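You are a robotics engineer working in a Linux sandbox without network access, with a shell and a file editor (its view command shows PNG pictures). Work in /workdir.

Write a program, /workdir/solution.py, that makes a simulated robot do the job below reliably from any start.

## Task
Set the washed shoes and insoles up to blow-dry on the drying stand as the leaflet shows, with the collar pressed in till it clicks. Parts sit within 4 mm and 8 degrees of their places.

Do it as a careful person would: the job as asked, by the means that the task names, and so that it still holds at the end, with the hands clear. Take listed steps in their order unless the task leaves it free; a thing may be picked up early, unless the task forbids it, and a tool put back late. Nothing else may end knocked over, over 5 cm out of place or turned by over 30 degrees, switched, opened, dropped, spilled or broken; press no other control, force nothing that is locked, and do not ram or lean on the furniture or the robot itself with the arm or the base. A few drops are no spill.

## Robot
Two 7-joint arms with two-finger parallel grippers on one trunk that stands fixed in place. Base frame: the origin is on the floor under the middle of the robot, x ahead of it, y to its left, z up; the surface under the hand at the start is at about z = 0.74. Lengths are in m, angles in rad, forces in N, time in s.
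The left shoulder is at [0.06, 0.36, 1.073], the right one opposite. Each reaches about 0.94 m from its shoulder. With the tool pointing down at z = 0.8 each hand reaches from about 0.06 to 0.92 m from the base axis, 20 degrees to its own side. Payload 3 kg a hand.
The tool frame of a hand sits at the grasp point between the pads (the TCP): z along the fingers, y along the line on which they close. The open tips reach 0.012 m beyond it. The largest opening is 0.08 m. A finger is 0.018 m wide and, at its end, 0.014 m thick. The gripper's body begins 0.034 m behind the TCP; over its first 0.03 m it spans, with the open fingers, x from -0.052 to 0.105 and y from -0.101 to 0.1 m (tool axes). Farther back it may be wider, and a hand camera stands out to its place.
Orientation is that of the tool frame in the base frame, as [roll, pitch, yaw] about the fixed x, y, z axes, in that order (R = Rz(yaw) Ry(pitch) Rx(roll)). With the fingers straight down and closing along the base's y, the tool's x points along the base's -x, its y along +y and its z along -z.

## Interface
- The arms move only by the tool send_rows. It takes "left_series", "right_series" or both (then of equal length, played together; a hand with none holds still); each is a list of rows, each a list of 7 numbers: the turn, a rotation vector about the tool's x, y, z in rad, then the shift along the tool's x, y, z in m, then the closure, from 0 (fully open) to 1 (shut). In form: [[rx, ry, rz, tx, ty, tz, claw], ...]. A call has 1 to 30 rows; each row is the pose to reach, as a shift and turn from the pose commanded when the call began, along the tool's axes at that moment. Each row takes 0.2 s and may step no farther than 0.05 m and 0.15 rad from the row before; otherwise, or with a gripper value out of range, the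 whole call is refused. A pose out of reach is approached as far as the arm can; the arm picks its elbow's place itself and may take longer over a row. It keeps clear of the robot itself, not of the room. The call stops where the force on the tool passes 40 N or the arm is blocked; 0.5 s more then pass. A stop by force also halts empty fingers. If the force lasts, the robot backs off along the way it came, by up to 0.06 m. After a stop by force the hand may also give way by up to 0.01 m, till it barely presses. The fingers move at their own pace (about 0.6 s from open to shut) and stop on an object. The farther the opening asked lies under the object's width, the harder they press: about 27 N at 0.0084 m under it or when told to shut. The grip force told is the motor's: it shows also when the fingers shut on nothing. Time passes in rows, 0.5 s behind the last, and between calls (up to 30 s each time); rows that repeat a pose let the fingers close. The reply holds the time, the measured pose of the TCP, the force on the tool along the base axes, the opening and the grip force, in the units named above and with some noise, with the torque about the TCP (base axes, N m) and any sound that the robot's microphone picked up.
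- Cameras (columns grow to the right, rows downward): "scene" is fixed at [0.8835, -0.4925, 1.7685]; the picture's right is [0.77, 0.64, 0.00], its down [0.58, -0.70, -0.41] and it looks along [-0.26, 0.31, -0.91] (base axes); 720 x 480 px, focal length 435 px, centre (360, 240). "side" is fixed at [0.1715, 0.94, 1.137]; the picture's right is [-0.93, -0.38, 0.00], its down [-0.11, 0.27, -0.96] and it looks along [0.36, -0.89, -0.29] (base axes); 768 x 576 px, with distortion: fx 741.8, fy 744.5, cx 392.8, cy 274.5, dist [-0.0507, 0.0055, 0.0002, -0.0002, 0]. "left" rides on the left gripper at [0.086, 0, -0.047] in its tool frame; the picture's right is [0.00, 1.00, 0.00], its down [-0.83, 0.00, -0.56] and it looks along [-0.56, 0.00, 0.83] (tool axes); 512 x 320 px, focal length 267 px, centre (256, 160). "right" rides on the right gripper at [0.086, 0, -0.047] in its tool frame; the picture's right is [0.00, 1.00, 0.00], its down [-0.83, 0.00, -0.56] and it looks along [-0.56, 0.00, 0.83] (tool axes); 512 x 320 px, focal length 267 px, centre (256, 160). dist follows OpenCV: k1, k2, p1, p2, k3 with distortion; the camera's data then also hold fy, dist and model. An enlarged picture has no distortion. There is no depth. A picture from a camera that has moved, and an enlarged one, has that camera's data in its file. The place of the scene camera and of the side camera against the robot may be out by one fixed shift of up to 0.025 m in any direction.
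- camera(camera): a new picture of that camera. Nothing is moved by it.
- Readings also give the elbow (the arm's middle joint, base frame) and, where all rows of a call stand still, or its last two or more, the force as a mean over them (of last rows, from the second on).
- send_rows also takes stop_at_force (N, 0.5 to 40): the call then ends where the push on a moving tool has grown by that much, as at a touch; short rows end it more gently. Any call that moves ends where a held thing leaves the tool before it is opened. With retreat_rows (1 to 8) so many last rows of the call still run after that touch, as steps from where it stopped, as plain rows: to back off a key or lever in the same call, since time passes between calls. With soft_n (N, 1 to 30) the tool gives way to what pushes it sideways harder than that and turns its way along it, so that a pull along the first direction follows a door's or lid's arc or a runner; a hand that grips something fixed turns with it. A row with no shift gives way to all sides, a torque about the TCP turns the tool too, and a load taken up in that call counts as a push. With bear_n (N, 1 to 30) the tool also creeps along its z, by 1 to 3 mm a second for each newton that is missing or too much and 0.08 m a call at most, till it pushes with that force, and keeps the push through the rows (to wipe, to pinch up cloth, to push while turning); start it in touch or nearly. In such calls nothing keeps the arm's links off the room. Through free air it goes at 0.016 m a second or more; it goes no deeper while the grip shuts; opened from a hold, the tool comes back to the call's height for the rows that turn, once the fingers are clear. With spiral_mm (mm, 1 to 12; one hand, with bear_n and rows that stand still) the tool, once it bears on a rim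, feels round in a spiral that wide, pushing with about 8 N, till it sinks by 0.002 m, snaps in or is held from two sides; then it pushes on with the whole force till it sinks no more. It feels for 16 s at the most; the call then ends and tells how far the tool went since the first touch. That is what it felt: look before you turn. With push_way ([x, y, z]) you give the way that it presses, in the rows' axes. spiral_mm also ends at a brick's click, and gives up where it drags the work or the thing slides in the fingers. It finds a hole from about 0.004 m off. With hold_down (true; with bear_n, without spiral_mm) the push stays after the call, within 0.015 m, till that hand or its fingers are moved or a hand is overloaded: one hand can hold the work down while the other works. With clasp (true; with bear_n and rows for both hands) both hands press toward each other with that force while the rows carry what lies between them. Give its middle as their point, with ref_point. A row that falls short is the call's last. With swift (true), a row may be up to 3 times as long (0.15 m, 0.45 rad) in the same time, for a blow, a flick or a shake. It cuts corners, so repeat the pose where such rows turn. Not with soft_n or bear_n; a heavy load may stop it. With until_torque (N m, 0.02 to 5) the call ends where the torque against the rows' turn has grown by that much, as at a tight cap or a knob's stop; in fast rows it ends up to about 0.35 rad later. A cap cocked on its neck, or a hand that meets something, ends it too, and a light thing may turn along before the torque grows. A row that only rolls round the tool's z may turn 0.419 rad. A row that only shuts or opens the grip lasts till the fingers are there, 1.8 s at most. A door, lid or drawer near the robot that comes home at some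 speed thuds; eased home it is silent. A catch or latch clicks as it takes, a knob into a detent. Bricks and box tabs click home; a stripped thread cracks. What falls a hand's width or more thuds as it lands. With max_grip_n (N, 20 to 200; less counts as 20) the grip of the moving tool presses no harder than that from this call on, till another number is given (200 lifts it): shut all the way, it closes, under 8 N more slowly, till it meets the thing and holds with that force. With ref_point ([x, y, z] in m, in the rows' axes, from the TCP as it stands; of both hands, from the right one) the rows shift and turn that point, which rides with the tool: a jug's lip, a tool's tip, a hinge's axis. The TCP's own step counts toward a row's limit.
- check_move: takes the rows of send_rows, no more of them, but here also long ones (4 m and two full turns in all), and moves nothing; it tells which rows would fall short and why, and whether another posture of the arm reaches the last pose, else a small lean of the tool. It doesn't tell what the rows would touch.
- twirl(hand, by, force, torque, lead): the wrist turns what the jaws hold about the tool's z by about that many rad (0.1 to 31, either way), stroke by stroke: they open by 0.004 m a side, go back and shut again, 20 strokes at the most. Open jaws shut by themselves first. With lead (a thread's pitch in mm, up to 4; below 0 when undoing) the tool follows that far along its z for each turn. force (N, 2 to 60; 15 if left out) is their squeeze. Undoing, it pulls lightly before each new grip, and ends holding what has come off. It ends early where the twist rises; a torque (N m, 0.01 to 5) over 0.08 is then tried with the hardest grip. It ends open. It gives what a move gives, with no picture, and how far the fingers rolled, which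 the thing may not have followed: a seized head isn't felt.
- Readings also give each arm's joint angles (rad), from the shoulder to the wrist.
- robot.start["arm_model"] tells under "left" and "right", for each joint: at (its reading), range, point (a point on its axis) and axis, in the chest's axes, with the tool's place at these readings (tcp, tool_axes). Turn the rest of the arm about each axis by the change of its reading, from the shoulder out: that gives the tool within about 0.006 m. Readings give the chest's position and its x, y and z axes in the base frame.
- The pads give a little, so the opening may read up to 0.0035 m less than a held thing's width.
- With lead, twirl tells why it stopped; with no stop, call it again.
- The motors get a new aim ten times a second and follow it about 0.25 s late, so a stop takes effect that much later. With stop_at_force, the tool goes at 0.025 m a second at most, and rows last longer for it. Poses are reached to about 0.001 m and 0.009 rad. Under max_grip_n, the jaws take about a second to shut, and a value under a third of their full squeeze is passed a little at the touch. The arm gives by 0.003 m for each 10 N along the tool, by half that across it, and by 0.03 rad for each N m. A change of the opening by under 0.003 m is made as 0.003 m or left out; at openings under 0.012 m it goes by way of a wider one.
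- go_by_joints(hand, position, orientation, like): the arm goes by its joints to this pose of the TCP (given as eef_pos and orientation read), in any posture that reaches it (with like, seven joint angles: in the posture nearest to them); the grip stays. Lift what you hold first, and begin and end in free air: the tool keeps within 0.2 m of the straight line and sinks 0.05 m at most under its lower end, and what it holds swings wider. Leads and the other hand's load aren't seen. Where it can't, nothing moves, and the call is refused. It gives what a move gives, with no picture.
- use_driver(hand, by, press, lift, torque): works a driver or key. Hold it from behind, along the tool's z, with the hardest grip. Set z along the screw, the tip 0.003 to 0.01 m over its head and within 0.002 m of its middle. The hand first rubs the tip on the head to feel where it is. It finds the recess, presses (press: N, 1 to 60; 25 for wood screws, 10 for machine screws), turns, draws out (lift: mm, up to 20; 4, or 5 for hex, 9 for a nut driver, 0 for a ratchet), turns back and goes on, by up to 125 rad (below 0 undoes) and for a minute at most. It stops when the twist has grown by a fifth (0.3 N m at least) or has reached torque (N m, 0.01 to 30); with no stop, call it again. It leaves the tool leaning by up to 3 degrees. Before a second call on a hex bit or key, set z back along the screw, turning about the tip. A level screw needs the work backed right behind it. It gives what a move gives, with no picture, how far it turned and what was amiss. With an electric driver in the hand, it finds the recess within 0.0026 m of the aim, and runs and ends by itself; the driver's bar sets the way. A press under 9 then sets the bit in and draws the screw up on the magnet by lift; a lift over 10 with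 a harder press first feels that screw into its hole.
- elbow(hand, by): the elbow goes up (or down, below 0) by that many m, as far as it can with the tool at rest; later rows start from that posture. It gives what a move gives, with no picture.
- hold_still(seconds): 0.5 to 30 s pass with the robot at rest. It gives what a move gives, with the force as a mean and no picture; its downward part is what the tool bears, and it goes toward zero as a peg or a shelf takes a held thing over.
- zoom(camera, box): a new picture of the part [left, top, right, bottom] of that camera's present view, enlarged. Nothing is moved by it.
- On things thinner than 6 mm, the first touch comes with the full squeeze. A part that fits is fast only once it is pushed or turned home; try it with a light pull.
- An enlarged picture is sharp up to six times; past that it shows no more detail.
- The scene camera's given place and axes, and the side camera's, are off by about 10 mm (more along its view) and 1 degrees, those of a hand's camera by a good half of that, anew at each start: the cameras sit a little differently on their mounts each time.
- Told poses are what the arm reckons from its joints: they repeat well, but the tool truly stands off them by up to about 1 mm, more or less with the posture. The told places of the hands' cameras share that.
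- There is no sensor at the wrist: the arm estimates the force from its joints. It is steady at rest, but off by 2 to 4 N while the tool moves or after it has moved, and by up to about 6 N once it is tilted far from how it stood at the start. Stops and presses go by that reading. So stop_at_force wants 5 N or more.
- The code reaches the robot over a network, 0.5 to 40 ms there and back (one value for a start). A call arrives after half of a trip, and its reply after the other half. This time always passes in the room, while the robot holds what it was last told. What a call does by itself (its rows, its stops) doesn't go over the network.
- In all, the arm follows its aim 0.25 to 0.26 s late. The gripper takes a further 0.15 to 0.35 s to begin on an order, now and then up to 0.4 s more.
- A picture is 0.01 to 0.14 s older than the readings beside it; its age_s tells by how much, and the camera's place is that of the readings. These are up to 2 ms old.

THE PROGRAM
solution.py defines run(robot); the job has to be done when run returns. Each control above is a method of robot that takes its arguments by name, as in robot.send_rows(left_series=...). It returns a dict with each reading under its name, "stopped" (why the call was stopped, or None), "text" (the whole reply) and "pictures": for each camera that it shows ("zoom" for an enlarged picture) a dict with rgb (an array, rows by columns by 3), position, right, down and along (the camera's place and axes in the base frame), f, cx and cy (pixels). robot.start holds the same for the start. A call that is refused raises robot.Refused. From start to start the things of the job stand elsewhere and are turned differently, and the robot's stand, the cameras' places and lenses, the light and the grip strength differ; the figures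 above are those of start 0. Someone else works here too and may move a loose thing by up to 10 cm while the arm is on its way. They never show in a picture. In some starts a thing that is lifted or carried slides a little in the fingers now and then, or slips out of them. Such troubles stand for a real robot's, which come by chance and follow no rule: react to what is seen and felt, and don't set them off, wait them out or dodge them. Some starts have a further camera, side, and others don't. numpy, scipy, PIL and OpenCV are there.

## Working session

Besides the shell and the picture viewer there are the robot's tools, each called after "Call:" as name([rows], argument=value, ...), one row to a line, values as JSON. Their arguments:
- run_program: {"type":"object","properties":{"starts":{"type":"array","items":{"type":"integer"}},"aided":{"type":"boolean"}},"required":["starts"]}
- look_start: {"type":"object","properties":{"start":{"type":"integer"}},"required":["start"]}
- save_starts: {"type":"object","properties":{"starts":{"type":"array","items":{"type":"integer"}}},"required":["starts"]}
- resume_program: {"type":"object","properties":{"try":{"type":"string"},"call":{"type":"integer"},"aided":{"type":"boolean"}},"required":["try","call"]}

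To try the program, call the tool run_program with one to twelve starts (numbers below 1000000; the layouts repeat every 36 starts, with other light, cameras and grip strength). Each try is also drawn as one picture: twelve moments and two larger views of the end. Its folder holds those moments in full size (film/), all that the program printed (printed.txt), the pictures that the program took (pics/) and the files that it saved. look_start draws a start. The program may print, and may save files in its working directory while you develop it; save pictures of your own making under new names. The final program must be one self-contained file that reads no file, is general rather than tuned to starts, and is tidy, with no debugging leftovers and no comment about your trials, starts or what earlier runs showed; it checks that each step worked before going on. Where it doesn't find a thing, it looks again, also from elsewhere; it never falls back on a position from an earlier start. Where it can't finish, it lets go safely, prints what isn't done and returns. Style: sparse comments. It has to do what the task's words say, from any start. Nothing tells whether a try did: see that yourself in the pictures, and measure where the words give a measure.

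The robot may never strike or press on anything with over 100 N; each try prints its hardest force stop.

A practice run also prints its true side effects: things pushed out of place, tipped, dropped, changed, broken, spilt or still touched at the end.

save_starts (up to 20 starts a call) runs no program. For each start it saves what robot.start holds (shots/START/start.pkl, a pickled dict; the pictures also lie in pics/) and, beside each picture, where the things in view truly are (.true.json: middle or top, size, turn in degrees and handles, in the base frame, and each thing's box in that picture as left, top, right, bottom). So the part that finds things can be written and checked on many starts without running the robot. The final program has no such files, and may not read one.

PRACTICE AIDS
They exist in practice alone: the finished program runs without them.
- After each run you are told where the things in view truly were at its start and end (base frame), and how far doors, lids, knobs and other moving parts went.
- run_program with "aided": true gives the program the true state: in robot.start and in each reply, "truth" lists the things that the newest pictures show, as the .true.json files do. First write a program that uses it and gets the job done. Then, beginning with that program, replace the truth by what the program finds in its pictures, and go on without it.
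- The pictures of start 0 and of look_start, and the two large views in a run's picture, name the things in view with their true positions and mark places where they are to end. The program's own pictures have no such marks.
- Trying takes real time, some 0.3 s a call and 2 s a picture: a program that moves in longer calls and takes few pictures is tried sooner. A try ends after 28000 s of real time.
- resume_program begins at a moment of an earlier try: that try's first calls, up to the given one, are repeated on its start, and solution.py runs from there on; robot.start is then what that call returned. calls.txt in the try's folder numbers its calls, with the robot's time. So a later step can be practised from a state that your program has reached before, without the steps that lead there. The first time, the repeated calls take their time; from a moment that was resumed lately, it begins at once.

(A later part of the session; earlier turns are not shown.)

```bash
cd /workdir && sed -n 1,420p src/g_job.py
```

```text
# ---------------------------------------------------------------- knowing where things are

ALLOWED = (4, 8)
ROUGHLY = (7, 14)
NEAR = (14, 25)
LEANS = np.array([shift(z=5) @ turn(x=lean) @ shift(z=-5) for lean in (-5, 0, 5)])
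FINGERTIPS = np.array([spin @ turn(y=tilt) @ shift(-10 * (tilt > 0), 0, 12) @ DOWN @ turn(z=flip)
                       for spin in SPINS[::2] for tilt in (0, 25, 45) for flip in (0, 90, 180, 270)])
ASKEW = np.array([shift(z=rise) @ spin @ turn(y=12) @ inv(spin) for rise in (6, 13, 20) for spin in SPINS[::3]])
NUDGES = np.array([(0, 0), (0, 5), (0, -5), (5, 0), (-5, 0), (7, 7), (7, -7), (-7, 7), (-7, -7)])


class Scene:
    """The arms, the things on the table and the ways to keep track of them.

    built_in holds the seats of the parts that later ones cover; they are known by the stand's place.
    lost holds the things that were last forgotten, as a hint where to look for them.
    hunches holds the sightings that fell a little short, with their scores.
    """

    def __init__(self, robot):
        self.sounds = []
        self.arms = {side: Arm(robot, side, self.sounds) for side in SIDES}
        self.table, self.things, self.built_in = Table(), [], {}
        self.setbacks, self.aim, self.lost, self.hunches = [], None, [], []
        for side, arm in self.arms.items():
            arm.partner = self.arms[other_side(side)]

    def all(self, kind):
        return [thing for thing in self.things if thing.kind is kind]

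    def others(self, *things):
        return [other for other in self.things if other not in things]

    def held(self):
        return [arm.held for arm in self.arms.values() if arm.held]

    def missing(self):
        return [kind for kind in KINDS if len(self.all(kind)) < kind.count]

    def forget(self, thing):
        self.things.remove(thing)
        self.lost = [thing, *self.lost[:3]]

    def headroom(self):
        """The height up to which there may be things that aren't known."""
        return max(({LEAFLET: 265, DRYER: 190}.get(kind, 80) for kind in self.missing()), default=0)

    def room(self, *without):
        return Room(self.others(*without), self.table, self.headroom(), self.setbacks)

    def present(self, *without):
        """The room with the arms where they are now."""
        hands = {side: (arm.T, arm.gap) for side, arm in self.arms.items()}
        return Room(self.others(*without), self.table, self.headroom(), self.setbacks, hands)

    @property
    def stand(self):
        return self.all(STAND)[0]

    def sitter(self, seat, leeway):
        """The thing that rests within the leeway (mm, degrees) of the seat, if any."""
        home = self.stand.T @ seat.local @ seat.sag
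        for thing in self.others(*self.held()):
            if thing.kind is seat.kind and np.less(seat.kind.misfit(thing.T, home), leeway).all():
                return thing

    def go(self, arm, T):
        """Takes the hand to T in stretches, shorter ones near the wall, and sets the elbow right between them."""
        arm.untangle()
        room = self.present(arm.held)
        poses = room.route(arm, T)
        while True:
            elbows = posture(arm.side, np.array([arm.T, *poses[:10]]))[2]
            stretch = int(np.clip((elbows[:, 1].min() - self.table.right - 110) / 18, 3, 10))
            if abs(arm.joints[2]) > 0.035 * stretch and room.gap(arm.side, arm.T, arm.gap, arm.load) > 16:
                arm.assume(arm.T)
            if not poses:
                return
            stretch = 3 if abs(arm.joints[2]) > 0.5 else stretch
            arm.follow(poses[:stretch])
            poses = poses[stretch:]

    def go_look(self, arm, T):
        """Takes an empty hand as far towards a viewpoint as it gets."""
        arm.opening = WIDE
        try:
            self.go(arm, T)
        except Slip:
            raise
        except Mishap as mishap:
            log('LOOK', mishap)
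            self.setbacks.append((arm.side, T))
            self.back_off(arm)

    def back_off(self, arm):
        """Draws an empty hand gently out of whatever it is in."""
        if not arm.held and self.present().gap(arm.side, arm.T, WIDE) < 12:
            back = arm.T @ shift(z=-50)
            arm.play(between(arm.T, back if back[2, 3] > arm.T[2, 3] else shift(z=20) @ back, 12, 6), stop_at_force=15)

    def park(self, arm):
        if apart(arm.T, PARK[arm.side])[0] > 20:
            self.go(arm, PARK[arm.side])

    def use(self, side):
        self.park(self.arms[side].partner)
        return self.arms[side]

    def views(self, side, spots, distance, headings=(None,)):
        """Pictures of those spots that the hand can get a look at."""
        arm, views = self.use(side), []
        for spot, heading in itertools.product(spots, headings):
            T = self.room().viewpoint(side, np.array(spot, float), distance, heading)[1]
            if T is not None:
                self.go_look(arm, T)
                views.append(arm.picture())
        return views

    def overview(self, side, offset=0):
        sign = 1 if side == 'left' else -1
        spots = [(x + offset, sign * (y + offset), 0) for x, y in ((470, 130), (820, 130), (820, 400), (470, 400))]
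        return self.views(side, spots, 430)

    def glances(self, spot, distance=300):
        """Pictures of the spot from three sides, by the empty hand that gets there best."""
        options = []
        for side in SIDES:
            cost, T = self.room().viewpoint(side, spot, distance)
            if T is not None and not self.arms[side].held:
                options.append((cost + length(T[:3, 3] - self.arms[side].T[:3, 3]) / 300, side, heading_of(T @ DOWN)))
        if not options:
            return []
        _, side, yaw = min(options)
        return self.views(side, [spot], distance, yaw + np.array([-65, 0, 65]))

    def survey(self):
        """Measures the table, finds the things and sets the hands' cameras right."""
        views, arms = [], list(self.arms.values())
        for arm in arms:
            own = self.overview(arm.side)
            arm.white = white_of(own)
            locate_fingers(arm, own)
            if arm.side == 'left':
                self.table.measure(own)
            views += own
        self.find(views, (LEAFLET, STAND))
        if self.all(STAND):
            calibrate(arms, [self.stand], views, (8, 6, 4, 3, 2))
        self.find(views)
        self.seek(views, False, (LEAFLET, STAND, DRYER))
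        for side, headings in (('right', (-50, 20, 90)), ('left', (-90, -20, 50))):
            views += self.views(side, [self.stand.middle], 330, headings)
        calibrate(arms, [self.stand], views, (6, 4, 3))
        for arm in arms:
            locate_fingers(arm, views)
        calibrate(arms, self.things, views, (6, 4, 2.5, 1.5, 1.5))
        self.find(views)
        for thing in self.all(SPOUT) + self.all(JOINER):
            kind, clues = thing.kind, Clues(views, self.others(thing), self.table)
            own, *reverse = (clues.refine(Thing(kind, thing.T @ T))[0] for T in (np.eye(4), *kind.reversals))
            log('ends', round(own, 2), np.round(reverse, 2))
            if own < kind.needs + 0.08 or any(own < score + 0.18 for score in reverse):
                self.inspect(thing)
        self.seek(views, False)

    def sightings(self, clues, kind, fallen):
        """The best guesses at one more thing of the kind, with their scores."""
        found = [clues.search(kind)] if fallen or kind is not INSOLE else []
        for rack in self.all(RACK) if kind is INSOLE else ():
            found += clues.racked(rack, [y for y in (-20, 20) if all(
                length(apply(rack.T, (0, y, 41)) - insole.middle) > 15 for insole in self.all(INSOLE))])
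        if kind is DRYER:
            found.append(clues.search(kind, rests=[IN_HOLDER.local @ IN_HOLDER.sag]))
            found += [clues.choose(kind, holder.T @ IN_HOLDER.local @ SPINS) for holder in self.all(HOLDER)]
        if kind is HOLDER:
            found += [clues.choose(kind, shift(*dryer.T[:2, 3]) @ SPINS) for dryer in self.all(DRYER)]
        found += [clues.refine(Thing(kind, t.T), t.spread is LOOSE) for t in self.lost if t.kind is kind]
        if fallen and kind.candidates:
            if self.all(STAND):
                seats = np.array([self.stand.T @ seat.local @ seat.sag for seat in SEATS if seat.kind is kind])
                found += [clues.refine(Thing(kind, T @ alike)) for T in seats for alike in kind.alike]
                for score, thing in (clues.refine(Thing(kind, T @ askew), True) for T in seats for askew in ASKEW):
                    found.append((max(score, kind.needs * (score > 0.8)), thing))
            score, thing = clues.search(kind, True)
            found.append((score - 0.15, thing))
        return found

    def find(self, views, kinds=KINDS, fallen=False):
        """Adds the missing things that the views show, and tries again if the new ones may have hidden others."""
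        clues, count = Clues(views, self.others(*self.held()), self.table), len(self.things)
        for kind in kinds:
            misses = 0
            while kind in self.missing() and misses < 2:
                score, thing = max(self.sightings(clues, kind, fallen), key=first, default=(0, None))
                log('find', kind.name, round(score, 2), thing and six(thing.T))
                if score < kind.needs:
                    misses += 1
                    self.hunches += [(score, thing)] * int(score > kind.needs - 0.3)
                else:
                    self.things.append(thing)
                    clues.add(thing)
        if len(self.things) > count and set(kinds) & set(self.missing()):
            self.find(views, kinds, fallen)

    def follow_hunches(self, kinds, fallen):
        """Takes a close look at up to three spots where something that is missing seemed to be."""
        spots = []
        for _, thing in sorted(self.hunches, key=first, reverse=True):
            if thing.kind in set(kinds) & set(self.missing()) and len(spots) < 3:
                if all(length(thing.middle - spot) > 60 for spot in spots):
                    spots.append(thing.middle)
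                    log('HUNCH', thing.kind.name, thing.middle.round())
                    self.find(self.glances(thing.middle, 150 + thing.mesh.radius), [thing.kind], fallen)
        self.hunches = []

    def seek(self, views, fallen=True, kinds=KINDS):
        """Looks over the whole table, and again from other places, as long as one of these kinds is missing."""
        for offset in (-40, 50, 0, None):
            self.follow_hunches(kinds, fallen)
            wanted = [kind for kind in self.missing() if kind in kinds]
            if not wanted:
                return
            if offset is None:
                raise Stuck(f'the {wanted[0].name} cannot be found')
            for side in SIDES:
                if not self.arms[side].held:
                    views = views[-10:] + self.overview(side, offset)
            self.find(views, fallen=fallen or not offset)

    def track(self, thing, views, spread=None):
        """Fits the thing anew, with whatever is seated on it, and returns the share of its outline that is found."""
        riders = {self.sitter(seat, NEAR) for seat in SEATS} - {None} if thing.kind is STAND else ()
        before, level, others = thing.T, thing.level, self.others(thing)
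        if spread is None:
            spread = SLIDING if thing.spread is LOOSE and len(views) < 2 else thing.spread
        starts = [before, *level @ LEANS] if thing.on_edge else before @ thing.kind.alike
        found = best_fit(thing, views, others, starts, spread)
        if found < 0.88 and spread[1] and not thing.on_edge:
            starts = [shift(*level[:2, :2] @ nudge) @ thing.T for nudge in NUDGES]
            found = best_fit(thing, views, others, starts, spread, enough=0.88)
        tell_ends(thing, views, others)
        for rider in riders:
            rider.T = thing.T @ inv(before) @ rider.T
        return found

    def update(self, views):
        """Corrects the things that the views show well and forgets those that are gone.

        Only its handle tells how the dryer is turned. An insole's top edge alone would let it lean out of its slot.
        """
        def shows(view, thing):
            points = apply(inv(thing.T), view.outline(thing, self.others(thing))[0])
            return (length(view.T[:3, 3] - thing.middle) < 520
                    and view.project(apply(thing.T, thing.kind.marks[0]))[1].mean() > 0.6
                    and len(points[points[:, 0] > 70] if thing.kind is DRYER else points) > 25)

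        for thing in self.others(*self.held(), *self.all(LEAFLET), *self.built_in):
            good = [view for view in views if shows(view, thing)]
            if len(good) < 2 or thing.on_edge and self.track(thing, good, SLOTTED) > 0.6:
                continue
            if self.track(thing, good) < 0.42:
                self.forget(thing)

    def inspect(self, thing):
        """Finds the thing anew in close pictures."""
        views = self.glances(thing.middle, 150 + thing.mesh.radius)
        self.forget(thing)
        self.find(views, [thing.kind], True)

    def review(self, spot):
        """Takes a fresh look around the spot and finds whatever is no longer where it was."""
        if not self.missing():
            self.built_in = {thing: seat for thing, seat in self.built_in.items() if self.sitter(COVERS[seat], NEAR)}
        views = self.glances(spot)
        self.update(views)
        if self.missing():
            known = list(self.things)
            self.find(views, fallen=True)
            self.seek(views)
            for thing in self.others(*known):
                self.inspect(thing)
            for thing, seat in self.built_in.items() if self.all(STAND) else ():
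                thing.T = self.stand.T @ seat.local


# ---------------------------------------------------------------- the job

def slides(tool, grip, drops, tilts, sides):
    """Poses to which a held thing may have slid and turned between the pads, the likeliest first."""
    down = -tool[2, :3] * (1, 0, 1)
    aside = np.cross(down, (0, 1, 0))
    tries = itertools.product((0, 7, 14, 21, -7, 29)[:drops], (0, -9, 9, -18, 18, -28, 28, -38, 38)[:tilts],
                              (0, -9, 9)[:sides])
    return [tool @ shift(*(drop * down + x * aside)) @ turn(y=tilt) @ inv(grip)
            for drop, tilt, x in sorted(tries, key=np.linalg.norm)]


class Placing:
    """One attempt to carry the held thing to where and to leave it there.

    short is how far that pose lies above the seat, depth how far the thing is then sunk in, and slack how far from
    that pose it counts as arrived.
    watched tells whether the other hand has a view from the side; it is None until that hand is called.
    """

    def __init__(self, job, arm, stop, where):
        self.job, self.arm, self.thing, self.seat, self.base = job, arm, arm.held, stop.seat, stop.base
        self.local, self.watched = inv(self.frame) @ where, None
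        self.short = max(self.local[2, 3] - stop.seat.local[2, 3], 0) if stop.seat else 0
        self.depth = stop.seat.depth - self.short if stop.seat else 0
        self.way = where[:3, 2] if self.depth else UP
        self.slack = 4 if self.thing.kind is COLLAR else 6 if self.depth else 9

    @property
    def frame(self):
        return self.base.T if self.base else np.eye(4)

    def above(self, height):
        return shift(*(height * self.way)) @ self.frame @ self.local @ self.arm.grip

    @property
    def left(self):
        return dot(self.arm.T[:3, 3] - self.above(0)[:3, 3], self.way)

    @property
    def on_rim(self):
        return self.left > self.depth - 4 > 0

    def check_room(self):
        arm, T = self.arm, self.above(0)
        if self.job.room(self.thing).gap(arm.side, T, arm.gap) < -2 or np.isinf(strain(arm.side, T, 719)):
            raise Mishap(f'the {self.thing.kind.name} has turned too far in the fingers')

    def check_base(self):
        """Corrects the base's place as far as the hand's camera shows it."""
        base = self.base
        if base:
            view = self.arm.picture()
            shown = len(view.outline(base, self.job.others(base))[0])
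            if shown > 80 and self.job.track(base, [view], (2, 2, 0, 0, 0, 0.006)) < 0.45:
                raise Mishap(f'the {base.kind.name} is not where it was', base)

    def side_view(self):
        """The other hand's picture. An insole is free along its slot, so the slot is measured in it as well."""
        view = self.arm.partner.picture(self.thing, 35)
        if self.thing.kind is INSOLE and self.base:
            self.job.track(self.base, [view], (2, 0, 0, 0, 0, 0))
        return view

    def measure(self):
        """Measures the grip; what neither camera makes out between the fingers is taken no farther."""
        arm, found = self.arm, self.job.check_grip(self.arm)
        if arm.unsure and self.watched is None:
            self.watched = self.job.call_helper(arm)
        arm.strange = (self.job.look_across(arm, self.side_view()) if self.watched else found) < 0.55
        if arm.strange and found < 0.66:
            raise Mishap(f'the {self.thing.kind.name} cannot be made out between the fingers')
        self.check_room()

    def bear(self, force, **options):
        self.arm.play([self.arm.T] * 8, bear_n=force, push_way=(-self.way @ self.arm.T[:3, :3]).tolist(), **options)

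    def rise(self, by):
        self.arm.line(shift(*(by * self.way)) @ self.arm.T, 8)

    def aim(self, height):
        self.check_base()
        self.measure()
        if self.arm.feel(self.above(height), 12):
            raise Jam(f'the {self.thing.kind.name} met something on its way down')
        self.arm.settle(self.above(height))

    def lower(self):
        """Feels its way down, slowest at the rim, and gives way to the sides where it sticks; True if it arrives."""
        if not (self.on_rim and self.arm.feel(self.above(self.depth - 4), 6, 1)):
            self.arm.feel(self.above(0 if self.short > 1 else -3), 7)
        log('touch: left', round(self.left, 1))
        if self.left > 3:
            self.measure()
        before = np.inf
        while self.depth and self.slack - 1 < self.left < before - 2:
            before = self.left
            self.bear(9, soft_n=5)
            log('bear: left', round(self.left, 1), 'off', six(inv(self.above(self.left)) @ self.arm.T))
        return abs(self.left) < self.slack

    def realign(self):
        """Lines the thing up anew as the other hand sees it, but does not pull out what has entered and may cling."""
        if self.on_rim:
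            self.rise(4)
        self.arm.unsure = True
        self.check_base()
        self.measure()
        self.arm.feel(self.above(self.left), 15)
        return self.lower()

    def feel_round(self):
        """Searches for the opening in a spiral and goes on down from where it is found."""
        if not self.on_rim or self.thing.kind is INSOLE:
            return False
        self.bear(9, spiral_mm=3)
        log('spiral: left', round(self.left, 1), 'off', six(inv(self.above(self.left)) @ self.arm.T))
        self.local[:2, 3] = (inv(self.frame) @ self.thing.T)[:2, 3]
        return abs(self.left) < self.slack or not self.on_rim and self.lower()

    def sink(self):
        """An insole that went in leaning may jump when let go, so it is straightened and lowered if there is room."""
        arm, home, room = self.arm, self.frame @ self.seat.local, self.job.room(self.thing)
        lean = np.degrees(np.arcsin((inv(home) @ self.thing.T)[2, 1]))
        for rise, angle in itertools.product((0, 2, 4), np.linspace(np.copysign(5.5, lean), lean, 4)):
            T = home @ shift(z=10 + rise) @ turn(x=angle) @ shift(z=-10) @ arm.grip
            if np.isfinite(strain(arm.side, T)) and room.gap(arm.side, T, arm.gap) > 0:
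                log('SINK', rise, angle)
                arm.feel(T, 9)
                return

    def swivel(self):
```

```bash
cd /workdir && sed -n 420,963p src/g_job.py
```

```text
    def swivel(self):
        """Turns the dryer round where it stands in the collar, if there is room for the hand and the handle."""
        arm, home, room = self.arm, self.frame @ self.local, self.job.room(self.thing)
        head, yaw = arm.load[apply(inv(home) @ arm.T, arm.load)[:, 2] > 60], heading_of(inv(home) @ self.thing.T)
        for start in (yaw, yaw - np.copysign(360, yaw)):
            poses = [home @ turn(z=a) @ shift(z=2) @ arm.grip for a in np.linspace(start, 0, 2 + int(abs(start) / 12))]
            if all(np.isfinite(strain(arm.side, T)) and room.gap(arm.side, T, arm.gap, head) > 4 for T in poses):
                for T in poses:
                    if arm.feel(T, 14):
                        break
                    log('  swivel', round(heading_of(inv(home) @ self.thing.T)), arm.force, arm.joints[2], arm.gap)
                return

    def carry(self):
        arm, thing, depth = self.arm, self.thing, self.depth
        self.job.aim = arm.side, self.above(0)
        if self.seat is SEATS[-1] and apart(thing.T, self.frame @ self.local)[0] < 6:
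            self.swivel()
        there = np.less(apart(thing.T, self.frame @ self.local), NEAR).all() and self.left < 4
        if there:
            arm.settle(shift(z=2) @ arm.T)
            heights = [2]
        else:
            self.check_room()
            self.job.lift(arm)
            self.job.go(arm, self.above(depth + 35))
            heights = [depth + 12, depth + (12 if thing.kind is INSOLE else 5)]
        try:
            for height in heights:
                self.aim(height)
            if not (self.lower() or depth and (self.realign() or self.feel_round())):
                raise Jam(f'the {thing.kind.name} does not go down into its place')
        except Mishap:
            if arm.held and there and thing.kind is SPOUT:
                log('LEFT ON')
                return self.job.setbacks.append(self.job.aim)
            if arm.held and self.left < depth + 20:
                self.rise(depth + 20 - self.left)
            raise

    def release(self, opening):
        """Presses the thing home, lets go and looks at how it sits.

        The dryer is let go by degrees: if it tips over with a jolt, it can lever the collar out.
        """
        arm, thing, seat = self.arm, self.thing, self.seat
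        if seat and seat.push > 7:
            self.bear(seat.push)
        if seat in SEATS[-2:] and not self.job.clicked:
            self.bear(30)
        if self.short > 1:
            self.sink()
        log('put: left', round(self.left, 1))
        arm.held = None
        thing.T = self.frame @ (seat.local @ turn(z=heading_of(self.local)) @ seat.sag if seat else self.local)
        for step in arm.gap + np.array([-3.5, 2.5, 12] if thing.kind is DRYER and seat else [12]):
            arm.open(min(opening, step))
        arm.line(arm.T @ shift(z=-STANDOFF), 12)
        self.check_base()
        self.job.watch(thing, [arm.picture(thing), self.side_view()] if self.watched else [arm.picture(thing)])


class Job(Scene):
    def __init__(self, robot):
        super().__init__(robot)
        self.tries, self.done, self.failures = dict.fromkeys(SEATS, 0), set(), 0

    @property
    def clicked(self):
        """The collar snaps as its catch takes and pops if it comes free."""
        return self.sounds[-1:] == ['snap']

    def filled(self, seat):
        """Whether the seat holds its thing. What was found right once is allowed a wider error of measurement."""
        if seat.kind is COLLAR:
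            return self.clicked and bool(self.sitter(seat, ROUGHLY))
        if self.sitter(seat, seat.leeway * (1.3 if seat in self.done else 1)):
            self.done.add(seat)
            return True
        self.done.discard(seat)
        return False

    def next_seats(self):
        """The open seats of the first unfinished step, or of a held thing's step if it has something to go on.

        After several tries a rough fit has to do.
        """
        steps = [[seat for seat in seats
                  if not (self.filled(seat) or self.tries[seat] > 3 and self.sitter(seat, ROUGHLY))] for seats in STEPS]
        for before, seats in zip([[], *STEPS], steps):
            if seats and seats[0].kind in [thing.kind for thing in self.held()]:
                if all(self.sitter(seat, ROUGHLY) for seat in before):
                    return seats
        return next(filter(None, steps), [])

    def free_spots(self, thing, room):
        """Up to four places in the middle of the table that have room for the thing."""
        spots, chosen = itertools.product(range(420, 700, 45), range(-360, 361, 45)), []
        for spot in sorted(spots, key=lambda s: abs(s[0] - 540) + abs(s[1])):
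            if len(chosen) < 4 and all(length(np.subtract(spot, other)) > 120 for other in chosen):
                if room.to_things([(*spot, 15)], 200) > thing.mesh.radius + 25:
                    chosen.append(spot)
        return chosen

    def stations(self, thing, room):
        """Places where the thing can be put down to be taken anew."""
        kind, stops = thing.kind, []
        if kind is INSOLE:
            rack = self.all(RACK)[0]
            return [Stop(kind, [rack.T @ seat.local @ twin], 0, seat, rack) for seat in IN_RACK for twin in RACK.twins
                    if room.to_things(apply(rack.T @ seat.local, [(0, 0, 35)])) > 10]
        yaws = (0,) if kind.round else range(0, 360 // len(kind.twins), 30)
        for spot, yaw, rest in itertools.product(self.free_spots(thing, room), yaws, kind.rests):
            T = turn(z=yaw) @ rest
            stops.append(Stop(kind, [shift(*(spot - apply(T, thing.mesh.centre)[:2])) @ T]))
        if kind is DRYER:
            sockets = [(self.all(HOLDER)[0], IN_HOLDER)] + [(self.stand, IN_COLLAR)] * self.clicked
            stops += [Stop(kind, [base.T @ seat.local @ spin], 0, seat, base)
                      for base, seat in sockets for spin in SPINS]
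        return stops

    def goal(self, seat):
        home = self.stand.T @ seat.local
        if seat.kind is not INSOLE:
            return Stop(seat.kind, [home], seat=seat, base=self.stand)
        leans = span(21, 3)
        sunk = np.minimum(20, 2.1 / np.tan(np.radians(abs(leans) + 0.01)))
        return Stop(INSOLE, [home @ shift(z=20 - d / 2) @ turn(x=a) @ shift(z=-d / 2) for a, d in zip(leans, sunk)],
                    (leans / 5) ** 2 + 2 * (sunk < 19), seat, self.stand)

    def plan(self, thing, goal, *without):
        """The cost and the carries: direct if that is easy, else by way of a station or of the other hand.

        A spout that is on is only turned in place: if it were pulled off, its joiner would come along.
        """
        kind, room, source, own = thing.kind, self.room(thing, *without), Stop(thing.kind, [thing.T]), []
        if thing.on_edge:
            leans = span(21, 3)
            poses = [thing.level @ shift(z=10) @ turn(x=lean) @ shift(z=-10) for lean in leans]
            source = Stop(kind, poses, (leans / 3) ** 2, actual=thing.T)
        for arm in self.arms.values():
            if arm.held:
                source, own = InHand(arm), [Grasp(arm.grip, arm.grasp.width, 8, 0, arm.grasp.spare)]
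        best = cheapest(room, kind.holds() + own, [source, goal], np.inf)
        if kind is SPOUT and goal.seat and self.sitter(goal.seat, NEAR if best[1] else ROUGHLY):
            return best
        for enough, spare, start in ((28, False, source), (50, True, source), (50, True, Handover(kind, source))):
            if best[0] > enough:
                stops = [start, goal, *self.stations(thing, room)]
                best = min(best, cheapest(room, kind.holds(spare) + own, stops, best[0]), key=first)
        return best

    def watch(self, thing, views):
        """Fits the thing to a close picture of one hand or of both, and raises Mishap if it isn't there."""
        spread, least = None, 0.5 if self.failures > 1 else 0.64
        if thing.on_edge:
            spread, least = (4 * (len(views) > 1), 2, 0, 0.08, 0, 0.02), 0.3
        if self.track(thing, views, spread) < least:
            raise Mishap(f'the {thing.kind.name} is not where it was', thing)

    def take(self, arm, thing, where, grasp, opening):
        """Grips the thing as if it lay at where; False if it has moved so far that a new plan is needed."""
        def frame():
            return thing.level if thing.on_edge else thing.T

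        seen_as, T = inv(frame()) @ where, where @ grasp.T
        self.aim, arm.opening = (arm.side, T), opening
        self.go(arm, T @ shift(z=-STANDOFF))
        for look in range(6):
            self.watch(thing, [arm.picture(thing)])
            before, T = T, frame() @ seen_as @ grasp.T
            if np.greater(apart(T, where @ grasp.T), (8, 8)).any():
                return False
            arm.line(T @ shift(z=-45 if look else -55))
            if look and np.less(apart(T, before), (2.5, 3)).all():
                break
        racked = thing.on_edge and self.rack_of(thing)
        self.grip(arm, thing, T, grasp)
        if racked:
            self.ease(arm, racked)
        return True

    def rack_of(self, insole):
        return next((rack for rack in self.all(RACK) if length(rack.middle - insole.middle) < 50), None)

    def ease(self, arm, rack):
        """An insole that leans outward jams in the rack, so it is set upright, which draws the rack a little nearer."""
        insole = arm.held
        lean = np.degrees(np.arcsin(insole.T[2, 1]))
        way = -np.sign(lean) * insole.level[:3, 1]
        if abs(lean) > 7 and dot(way, insole.middle - rack.middle) > 0:
            angle = min(abs(lean) - 4, 10)
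            pull = shift(*3.5 * angle * way)
            upright = insole.T @ shift(z=10) @ turn(x=-np.sign(lean) * angle) @ shift(z=-10)
            for thing in [rack] + [other for other in self.others(insole) if other.on_edge and self.rack_of(other)]:
                thing.T = pull @ thing.T
            log('EASE', lean, pull[:3, 3])
            arm.line(pull @ upright @ arm.grip, 3)

    def grip(self, arm, thing, T, grasp):
        """Goes in along the fingers to T, shuts them and checks the hold."""
        opening, upright = arm.opening, thing.T[2, 2] > 0.9999 and thing.kind is not INSOLE
        arm.settle(T @ shift(z=-45))
        stopped = arm.feel(T, 9)
        if apply(T, hand_corners(opening))[:, 2].min() < 2.5:
            stopped = stopped or arm.feel(shift(z=-4) @ T, 6)
            arm.settle(shift(z=0.7) @ arm.T if stopped else T)
        if apart(arm.T, T)[0] > 3.5:
            raise Mishap(f'the hand met something on its way to the {thing.kind.name}', thing)
        grip = grasp.T @ shift(z=(inv(T) @ arm.T)[2, 3])
        arm.open(0)
        arm.held, arm.grasp, arm.grip, arm.seen, arm.width = thing, grasp, grip, None, arm.gap
        arm.unsure, arm.strange = thing.kind is INSOLE, False
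        if not arm.grips(grasp) or abs(arm.gap - grasp.width) > 6 or self.check_grip(arm) < 0.3:
            arm.held = None
            arm.open(opening)
            raise Mishap(f'the {thing.kind.name} is not well between the fingers', thing)
        if upright:
            arm.unsure |= max(apart(arm.grip, grip)) > 4
            arm.grip, thing.T = grip, arm.T @ inv(grip)

    def fit_held(self, arm, view, starts, spread):
        """The share of the held thing's outline that is found from the best of these starts, and the grip there."""
        thing, others = arm.held, self.others(arm.held)
        found = best_fit(thing, [view], others, starts, spread, arm.T, 0.9)
        if thing.kind is DRYER and found < 0.9:
            found = best_fit(thing, [view], others, thing.T @ DRYER.alike, spread, arm.T)
        grip, thing.T = inv(thing.T) @ arm.T, arm.T @ inv(arm.grip)
        return found, grip

    def check_grip(self, arm):
        """Measures how the held thing sits in the fingers and returns the share of its outline that is found.

        After the first time only a clear slide counts.
        """
        thing = arm.held
        if thing.kind is DRYER and arm.grasp.close:
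            arm.unsure = True
            return 1
        view, edge_on = arm.picture(thing), thing.kind is INSOLE and arm.grasp.width < 6
        if arm.seen is None or edge_on:
            spread = (0, 1, 0, 0, 0, 0) if edge_on else (2, 1, 2, 0.01, 0.06, 0.01)
            found, arm.grip = self.fit_held(arm, view, [arm.T @ inv(arm.grip)], spread)
            arm.seen = arm.grip
        else:
            thing.T = arm.T @ inv(arm.seen)
            found = fit(thing, [view], self.others(thing), (1,), np.zeros(6), arm.T)
            better, seen = self.fit_held(arm, view, slides(arm.T, arm.seen, 4, 5, 1), (2, 1, 2, 0.04, 0.06, 0.02))
            log('regrip', round(found, 2), round(better, 2), six(inv(seen) @ arm.seen))
            if better > found + 0.07 and (arm.unsure or np.greater(apart(inv(seen), inv(arm.seen)), (2, 3)).any()):
                found, arm.grip, arm.seen = better, arm.grip @ inv(arm.seen) @ seen, seen
                log('ADOPT')
            arm.unsure |= found < 0.66 or max(apart(arm.seen, arm.grasp.T)) > 7 or abs(arm.gap - arm.width) > 2
        thing.T = arm.T @ inv(arm.grip)
        return found

    def call_helper(self, arm):
        """Brings the other hand to where it sees the held thing from the side; False if that fails."""
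        helper, thing, room = arm.partner, arm.held, self.present()
        rim = apply(inv(arm.grip), thing.mesh.hull[::len(thing.mesh.hull) // 40 + 1])

        def rate(T):
            eye = apply(inv(arm.T) @ T, CAMERA[:3, 3])
            hidden = hand_mesh(round(arm.gap)).hides(eye, rim).mean()
            crowded = max(110 - room.to_other_arm(helper.side, T, WIDE, bulk(helper.side, T)), 0)
            return 40 * hidden + 30 * (1 - abs(unit(eye)[1])) ** 2 + (crowded / 25) ** 2

        T = room.viewpoint(helper.side, thing.middle - 15 * UP, 340, slopes=(20, 32, 44), rate=rate)[1]
        if T is not None:
            self.go_look(helper, T)
        return T is not None and apart(helper.T, T)[0] < 80

    def look_across(self, arm, view):
        """Measures with the other hand's camera how the held thing has slid; returns the share that is found."""
        found, grip = self.fit_held(arm, view, slides(arm.T, arm.grip, 6, 9, 3), (9, 1, 9, 0, 0.2, 0))
        grip = grip @ shift(y=(inv(grip) @ arm.grip)[1, 3])
        log('across', arm.held.kind.name, round(found, 2), six(inv(grip) @ arm.grip), truth_of(arm.held))
        if found > 0.6 and max(apart(inv(grip), inv(arm.grip))) > 1.2:
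            arm.grip = arm.seen = grip
            arm.held.T = arm.T @ inv(grip)
        return found

    def hand_over(self, giver, where, twin, grasp):
        """Brings the held thing to where the other hand can take it with that grasp, and passes it on."""
        thing, taker = giver.held, giver.partner
        self.aim = giver.side, where
        self.lift(giver)
        self.go(giver, where)
        self.check_grip(giver)
        self.aim, taker.opening = (taker.side, thing.T @ twin @ grasp.T), grasp.opening
        self.go(taker, thing.T @ twin @ grasp.T @ shift(z=-STANDOFF))
        self.check_grip(giver)
        if giver.unsure:
            giver.strange = self.look_across(giver, taker.picture(thing, 35)) < 0.55
        self.grip(taker, thing, thing.T @ twin @ grasp.T, grasp)
        giver.held = None
        giver.open(giver.grasp.opening)
        giver.line(giver.T @ shift(z=-STANDOFF), 12)
        self.park(giver)

    def lift(self, arm):
        if arm.held.mesh.lowest(arm.held.T) < 70:
            arm.line(shift(z=35) @ arm.T, 8)

    def put(self, arm, stop, where, opening):
        if stop.seat in SEATS:
            self.tries[stop.seat] += 1
        placing = Placing(self, arm, stop, where)
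        placing.carry()
        placing.release(opening)

    def carry(self, thing, source, stop, side, g):
        """Works on one carry of a plan; False if it has to be planned anew, as it does after a handover."""
        passing, taking = isinstance(source, Handover), (source, side, g)
        if passing:
            pick, meeting, twin = source.choice(side, g)
            taking = source.source, 1 - side, pick
        arm = self.use(SIDES[taking[1]])
        if not arm.held:
            where, opening = taking[0].choice(*taking[1:])
            if not self.take(arm, thing, where, stop.holds[taking[2]], opening):
                return False
        if passing:
            self.hand_over(arm, meeting, twin, stop.holds[g])
        else:
            self.put(arm, stop, *stop.choice(side, g))
        return not passing

    def idle(self, thing):
        """Whether this is a part that is neither seated nor in the rack."""
        seated = any(self.sitter(seat, NEAR) is thing for seat in SEATS)
        return bool(thing.kind.candidates) and not (seated or thing.on_edge)

    def loose(self, thing):
        return self.idle(thing) and not (thing.kind is DRYER and thing.T[2, 2] > 0.9)

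    def move_aside(self, thing):
        """Lays the thing down on a free spot some way off, as it lies if it is loose; False if there is no way."""
        kind, room = thing.kind, self.room(thing)
        levels = [shift(*-apply(T, thing.mesh.centre)[:2], -thing.mesh.lowest(T)) @ T
                  for T in ([thing.T] if self.loose(thing) else kind.rests)]
        poses = np.array([shift(*spot) @ spin @ level for spot in self.free_spots(thing, room) for spin in SPINS
                          for level in levels if length(spot - thing.middle[:2]) > 110])
        for _ in range(5 if len(poses) else 0):
            cost, carries = self.plan(thing, Stop(kind, poses, abs(poses[:, 1, 3]) / 30))
            log('ASIDE', kind.name, thing.middle.round(), round(cost, 1), len(carries))
            if cost > 90:
                break
            if self.carry(thing, *carries[0]) and len(carries) == 1:
                return True
        return False

    def make_room(self, thing, goal):
        """Moves aside the thing, a loose part next to it or one that is in the arm's way; False if none can be."""
        cloud = apply(thing.T, thing.mesh.cloud[::5])
        gaps = {t: cdist(cloud, apply(t.T, t.mesh.cloud[::5])).min() for t in self.things if self.idle(t)}
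        for other in sorted(gaps, key=gaps.get):
            if gaps[other] < 45 and self.loose(other) or self.plan(thing, goal, other)[1]:
                if self.move_aside(other):
                    return True
        return False

    def drags(self, thing):
        """The clear ways to move a thing towards open space with the shut fingers, the best first.

        Each gives the hand, its pose, the shift, and whether it bears on the top rather than pushes from behind.
        """
        whole, room, cloud = self.room(), self.room(thing), apply(thing.T, thing.mesh.cloud)
        top = cloud[(cloud[:, 2] - 0.4 * length((cloud - thing.middle)[:, :2])).argmax()]
        points = cloud[cloud[:, 2] > cloud[:, 2].min() + 3][::3] + UP

        def promise(way):
            gaps = np.array([room.distances(points + share * way, 45) for share in (0, 0.1, 0.25, 0.5, 0.75, 1)])
            blocked = (gaps < 3).mean(1)
            reach = min(length((top + way - shoulder)[:2]) for shoulder in SHOULDER.values())
            return gaps[-1].mean() - 250 * (blocked.max() - blocked[0]) - abs(reach - 560) / 6 + RANDOM.normal()

        def clear(room, side, poses):
            return all(np.isfinite(strain(side, T)) and room.gap(side, T, 0) > 2.5 for T in poses)

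        ways = np.array([far * spin[:3, 0] for spin in SPINS for far in (45, 90, 135)])
        scores = np.array([promise(way) for way in ways])
        ways = [ways[k] for k in np.argsort(-scores)[:10] if scores[k] > scores.max() - 12]
        for on_top, way in itertools.product((False, True) if top[2] > 12 else (True,), ways):
            behind = thing.middle + unit(way) * (dot(cloud - thing.middle, unit(way)).min() - 25)
            poses = shift(*(top + 7 * UP if on_top else (*behind[:2], max(top[2] - 25, 7)))) @ FINGERTIPS
            costs = np.array([strain(side, poses) + room.doubt(side, poses) + 6 * poses[:, 2, 2] for side in SIDES])
            for hand, k in sorted(np.argwhere(np.isfinite(costs)).tolist(), key=lambda at: costs[tuple(at)]):
                down = [shift(z=z) @ poses[k] for z in (0, 15, 30, 50)]
                along = [shift(*share * way) @ down[0] for share in (0.25, 0.5, 0.75, 1)] + [shift(*way) @ down[-1]]
                if clear(whole, SIDES[hand], down) and clear(room, SIDES[hand], along):
                    yield SIDES[hand], poses[k], way, on_top

    def drag(self, thing):
        for side, T, way, on_top in itertools.islice(self.drags(thing), 1):
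            arm = self.use(side)
            log('DRAG', side, thing.middle.round(), way.round(), on_top, six(T @ DOWN))
            self.aim, arm.opening = (side, T), 0
            self.go(arm, shift(z=50) @ T)
            if arm.feel(shift(z=-15 * on_top) @ T, 6) == on_top:
                T = shift(z=-2 * on_top) @ arm.T
                arm.play([T, T, *between(T, shift(*way) @ T, 5, 3)], stop_at_force=18)
                log('  dragged', (arm.T - T)[:3, 3], arm.force, arm.gap)
                thing.T = shift(*(arm.T - T)[:2, 3]) @ thing.T
            arm.line(shift(z=50) @ arm.T)

    def nudge(self, seat):
        """Pushes a spout that has swung aside back into line with the shut fingers; False if there is no room."""
        spout, home, options = self.sitter(seat, ROUGHLY), self.stand.T @ seat.local @ seat.sag, []
        aside = np.sign(apply(inv(home), spout.middle)[1])
        for side, roll, flip in itertools.product(SIDES, span(20, 10), (90, 270)):
            T = home @ shift(-22, 0, 46) @ turn(x=roll) @ shift(0, 20 * aside, 5) @ DOWN @ turn(z=flip)
            start = shift(*(14 * aside * home[:3, 1])) @ T
            cost = strain(side, T) + self.room(spout).toll(side, T, 0, 0) + self.room().toll(side, start, 0, 0)
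            options.append((cost + (roll / 15) ** 2, side, T, start))
        cost, side, T, start = min(options, key=first)
        log('NUDGE', side, round(cost, 1), six(inv(home) @ spout.T), six(inv(home) @ T @ DOWN))
        if np.isinf(cost) or self.held():
            return False
        arm = self.use(side)
        self.aim, arm.opening = (side, T), 0
        self.go(arm, start @ shift(z=-STANDOFF))
        if not arm.feel(start, 6):
            arm.feel(T, 6, 2)
            arm.line(start, 4)
        arm.line(start @ shift(z=-STANDOFF))
        self.review(spout.middle)
        log('nudged', six(inv(home) @ spout.T))
        return True

    def bring(self, seats):
        """Takes one step towards filling one of the seats."""
        kind = seats[0].kind
        for arm in self.arms.values():
            if arm.held and arm.held.kind is not kind:
                self.give_up(arm)
        for seat, cover in COVERS.items():
            if cover.kind is kind and self.sitter(seat, ROUGHLY):
                self.built_in[self.sitter(seat, ROUGHLY)] = seat
        settled = [self.sitter(seat, ROUGHLY) for seat in SEATS if seat.kind is kind and seat not in seats]
        things = self.held() or [thing for thing in self.all(kind) if thing not in settled]
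        things.sort(key=lambda thing: abs(thing.middle[1]))
        seats = [seat for seat in seats if not (self.held() and self.sitter(seat, NEAR))] or seats
        seat = max(seats, key=lambda seat: (self.stand.T @ seat.local)[0, 3])
        for thing in list(things):
            spot = apply(inv(self.stand.T), thing.middle)
            if (abs(spot[:2]) < (170, 115)).all():
                things, seat = [thing], min(seats, key=lambda seat: length(seat.local[:3, 3] - spot))
        cost, carries, thing = min([(*self.plan(thing, self.goal(seat)), thing) for thing in things], key=first)
        log('plan', kind.name, round(cost, 1), len(carries), carries and type(carries[0][0]).__name__)
        if cost > 50 and self.sitter(seat, 1.5 * seat.leeway if carries else ROUGHLY):
            self.tries[seat] += 1 if kind is SPOUT and self.nudge(seat) else 4
            return
        strange = self.failures > 1 and any(arm.held and arm.strange for arm in self.arms.values())
        if strange or not carries or self.failures % 5 == 4:
            for arm in self.arms.values():
                if arm.held:
                    self.give_up(arm)
            if (carries or not self.make_room(thing, self.goal(seat))) and self.loose(thing):
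                self.drag(thing)
            raise Mishap(f'there is no way to bring the {kind.name} to its place', thing)
        self.carry(thing, *carries[0])

    def recover(self, mishap):
        """Backs away and takes stock."""
        thing = mishap.thing
        if self.aim and not isinstance(mishap, Slip):
            self.setbacks.append(self.aim)
        spot = (thing.middle if thing else self.aim[1][:3, 3]) * (1, 1, 0)
        for arm in self.arms.values():
            self.back_off(arm)
            arm.unsure = True
        if thing in self.others(*self.held()):
            self.forget(thing)
        if self.missing() or not self.held() or isinstance(mishap, Jam):
            self.review(spot)

    def work(self):
        self.survey()
        trouble, shaken, checked = None, False, False
        for _ in range(120):
            try:
                if trouble or self.missing():
                    mishap, trouble, shaken = trouble or Mishap('something is missing'), None, True
                    self.recover(mishap)
                elif shaken and not self.held():
                    shaken = False
                    self.review(self.stand.middle)
                elif self.next_seats():
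                    checked = False
                    self.bring(self.next_seats())
                    self.failures = 0
                elif not checked:
                    self.review(self.all(DRYER)[0].middle)
                    self.review(self.stand.middle)
                    checked = True
                else:
                    return
            except Mishap as mishap:
                log('MISHAP', mishap)
                trouble, self.failures = mishap, self.failures + 1
                if self.failures > 16:
                    raise Stuck(str(mishap)) from mishap

    def set_down(self, arm):
        """Lowers the held thing as it is, on a free spot if there is one, and lets go."""
        thing = arm.held
        for spot in self.free_spots(thing, self.room(thing)):
            with contextlib.suppress(Mishap):
                if arm.held:
                    self.lift(arm)
                    self.go(arm, shift(*(spot - thing.middle[:2]), 60 - thing.mesh.lowest(thing.T)) @ arm.T)
                break
        for _ in range(4):
            if not arm.held or arm.feel(shift(z=-100) @ arm.T, 7):
                break
        arm.held = None
        arm.open(arm.gap + 14)
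        self.back_off(arm)

    def give_up(self, arm):
        thing = arm.held
        self.set_down(arm)
        raise Mishap(f'the {thing.kind.name} had to be set down', thing)

    def finish(self):
        """Gets the hands empty and clear, and tells what isn't done."""
        for arm in sorted(self.arms.values(), key=lambda arm: arm.T[2, 3]):
            with contextlib.suppress(Mishap, arm.robot.Refused):
                if arm.held:
                    self.set_down(arm)
                self.park(arm)
        undone = [seat.kind.name for seat in SEATS
                  if not (self.all(STAND) and self.sitter(seat, ALLOWED) and (self.clicked or seat.kind is not COLLAR))]
        print('Not in place: ' + ', '.join(undone) if undone else 'All parts are in place.')


def run(robot):
    job = Job(robot)
    try:
        job.work()
    except (Mishap, Stuck, robot.Refused) as reason:
        print(f'Cannot go on: {reason}')
    job.finish()
```

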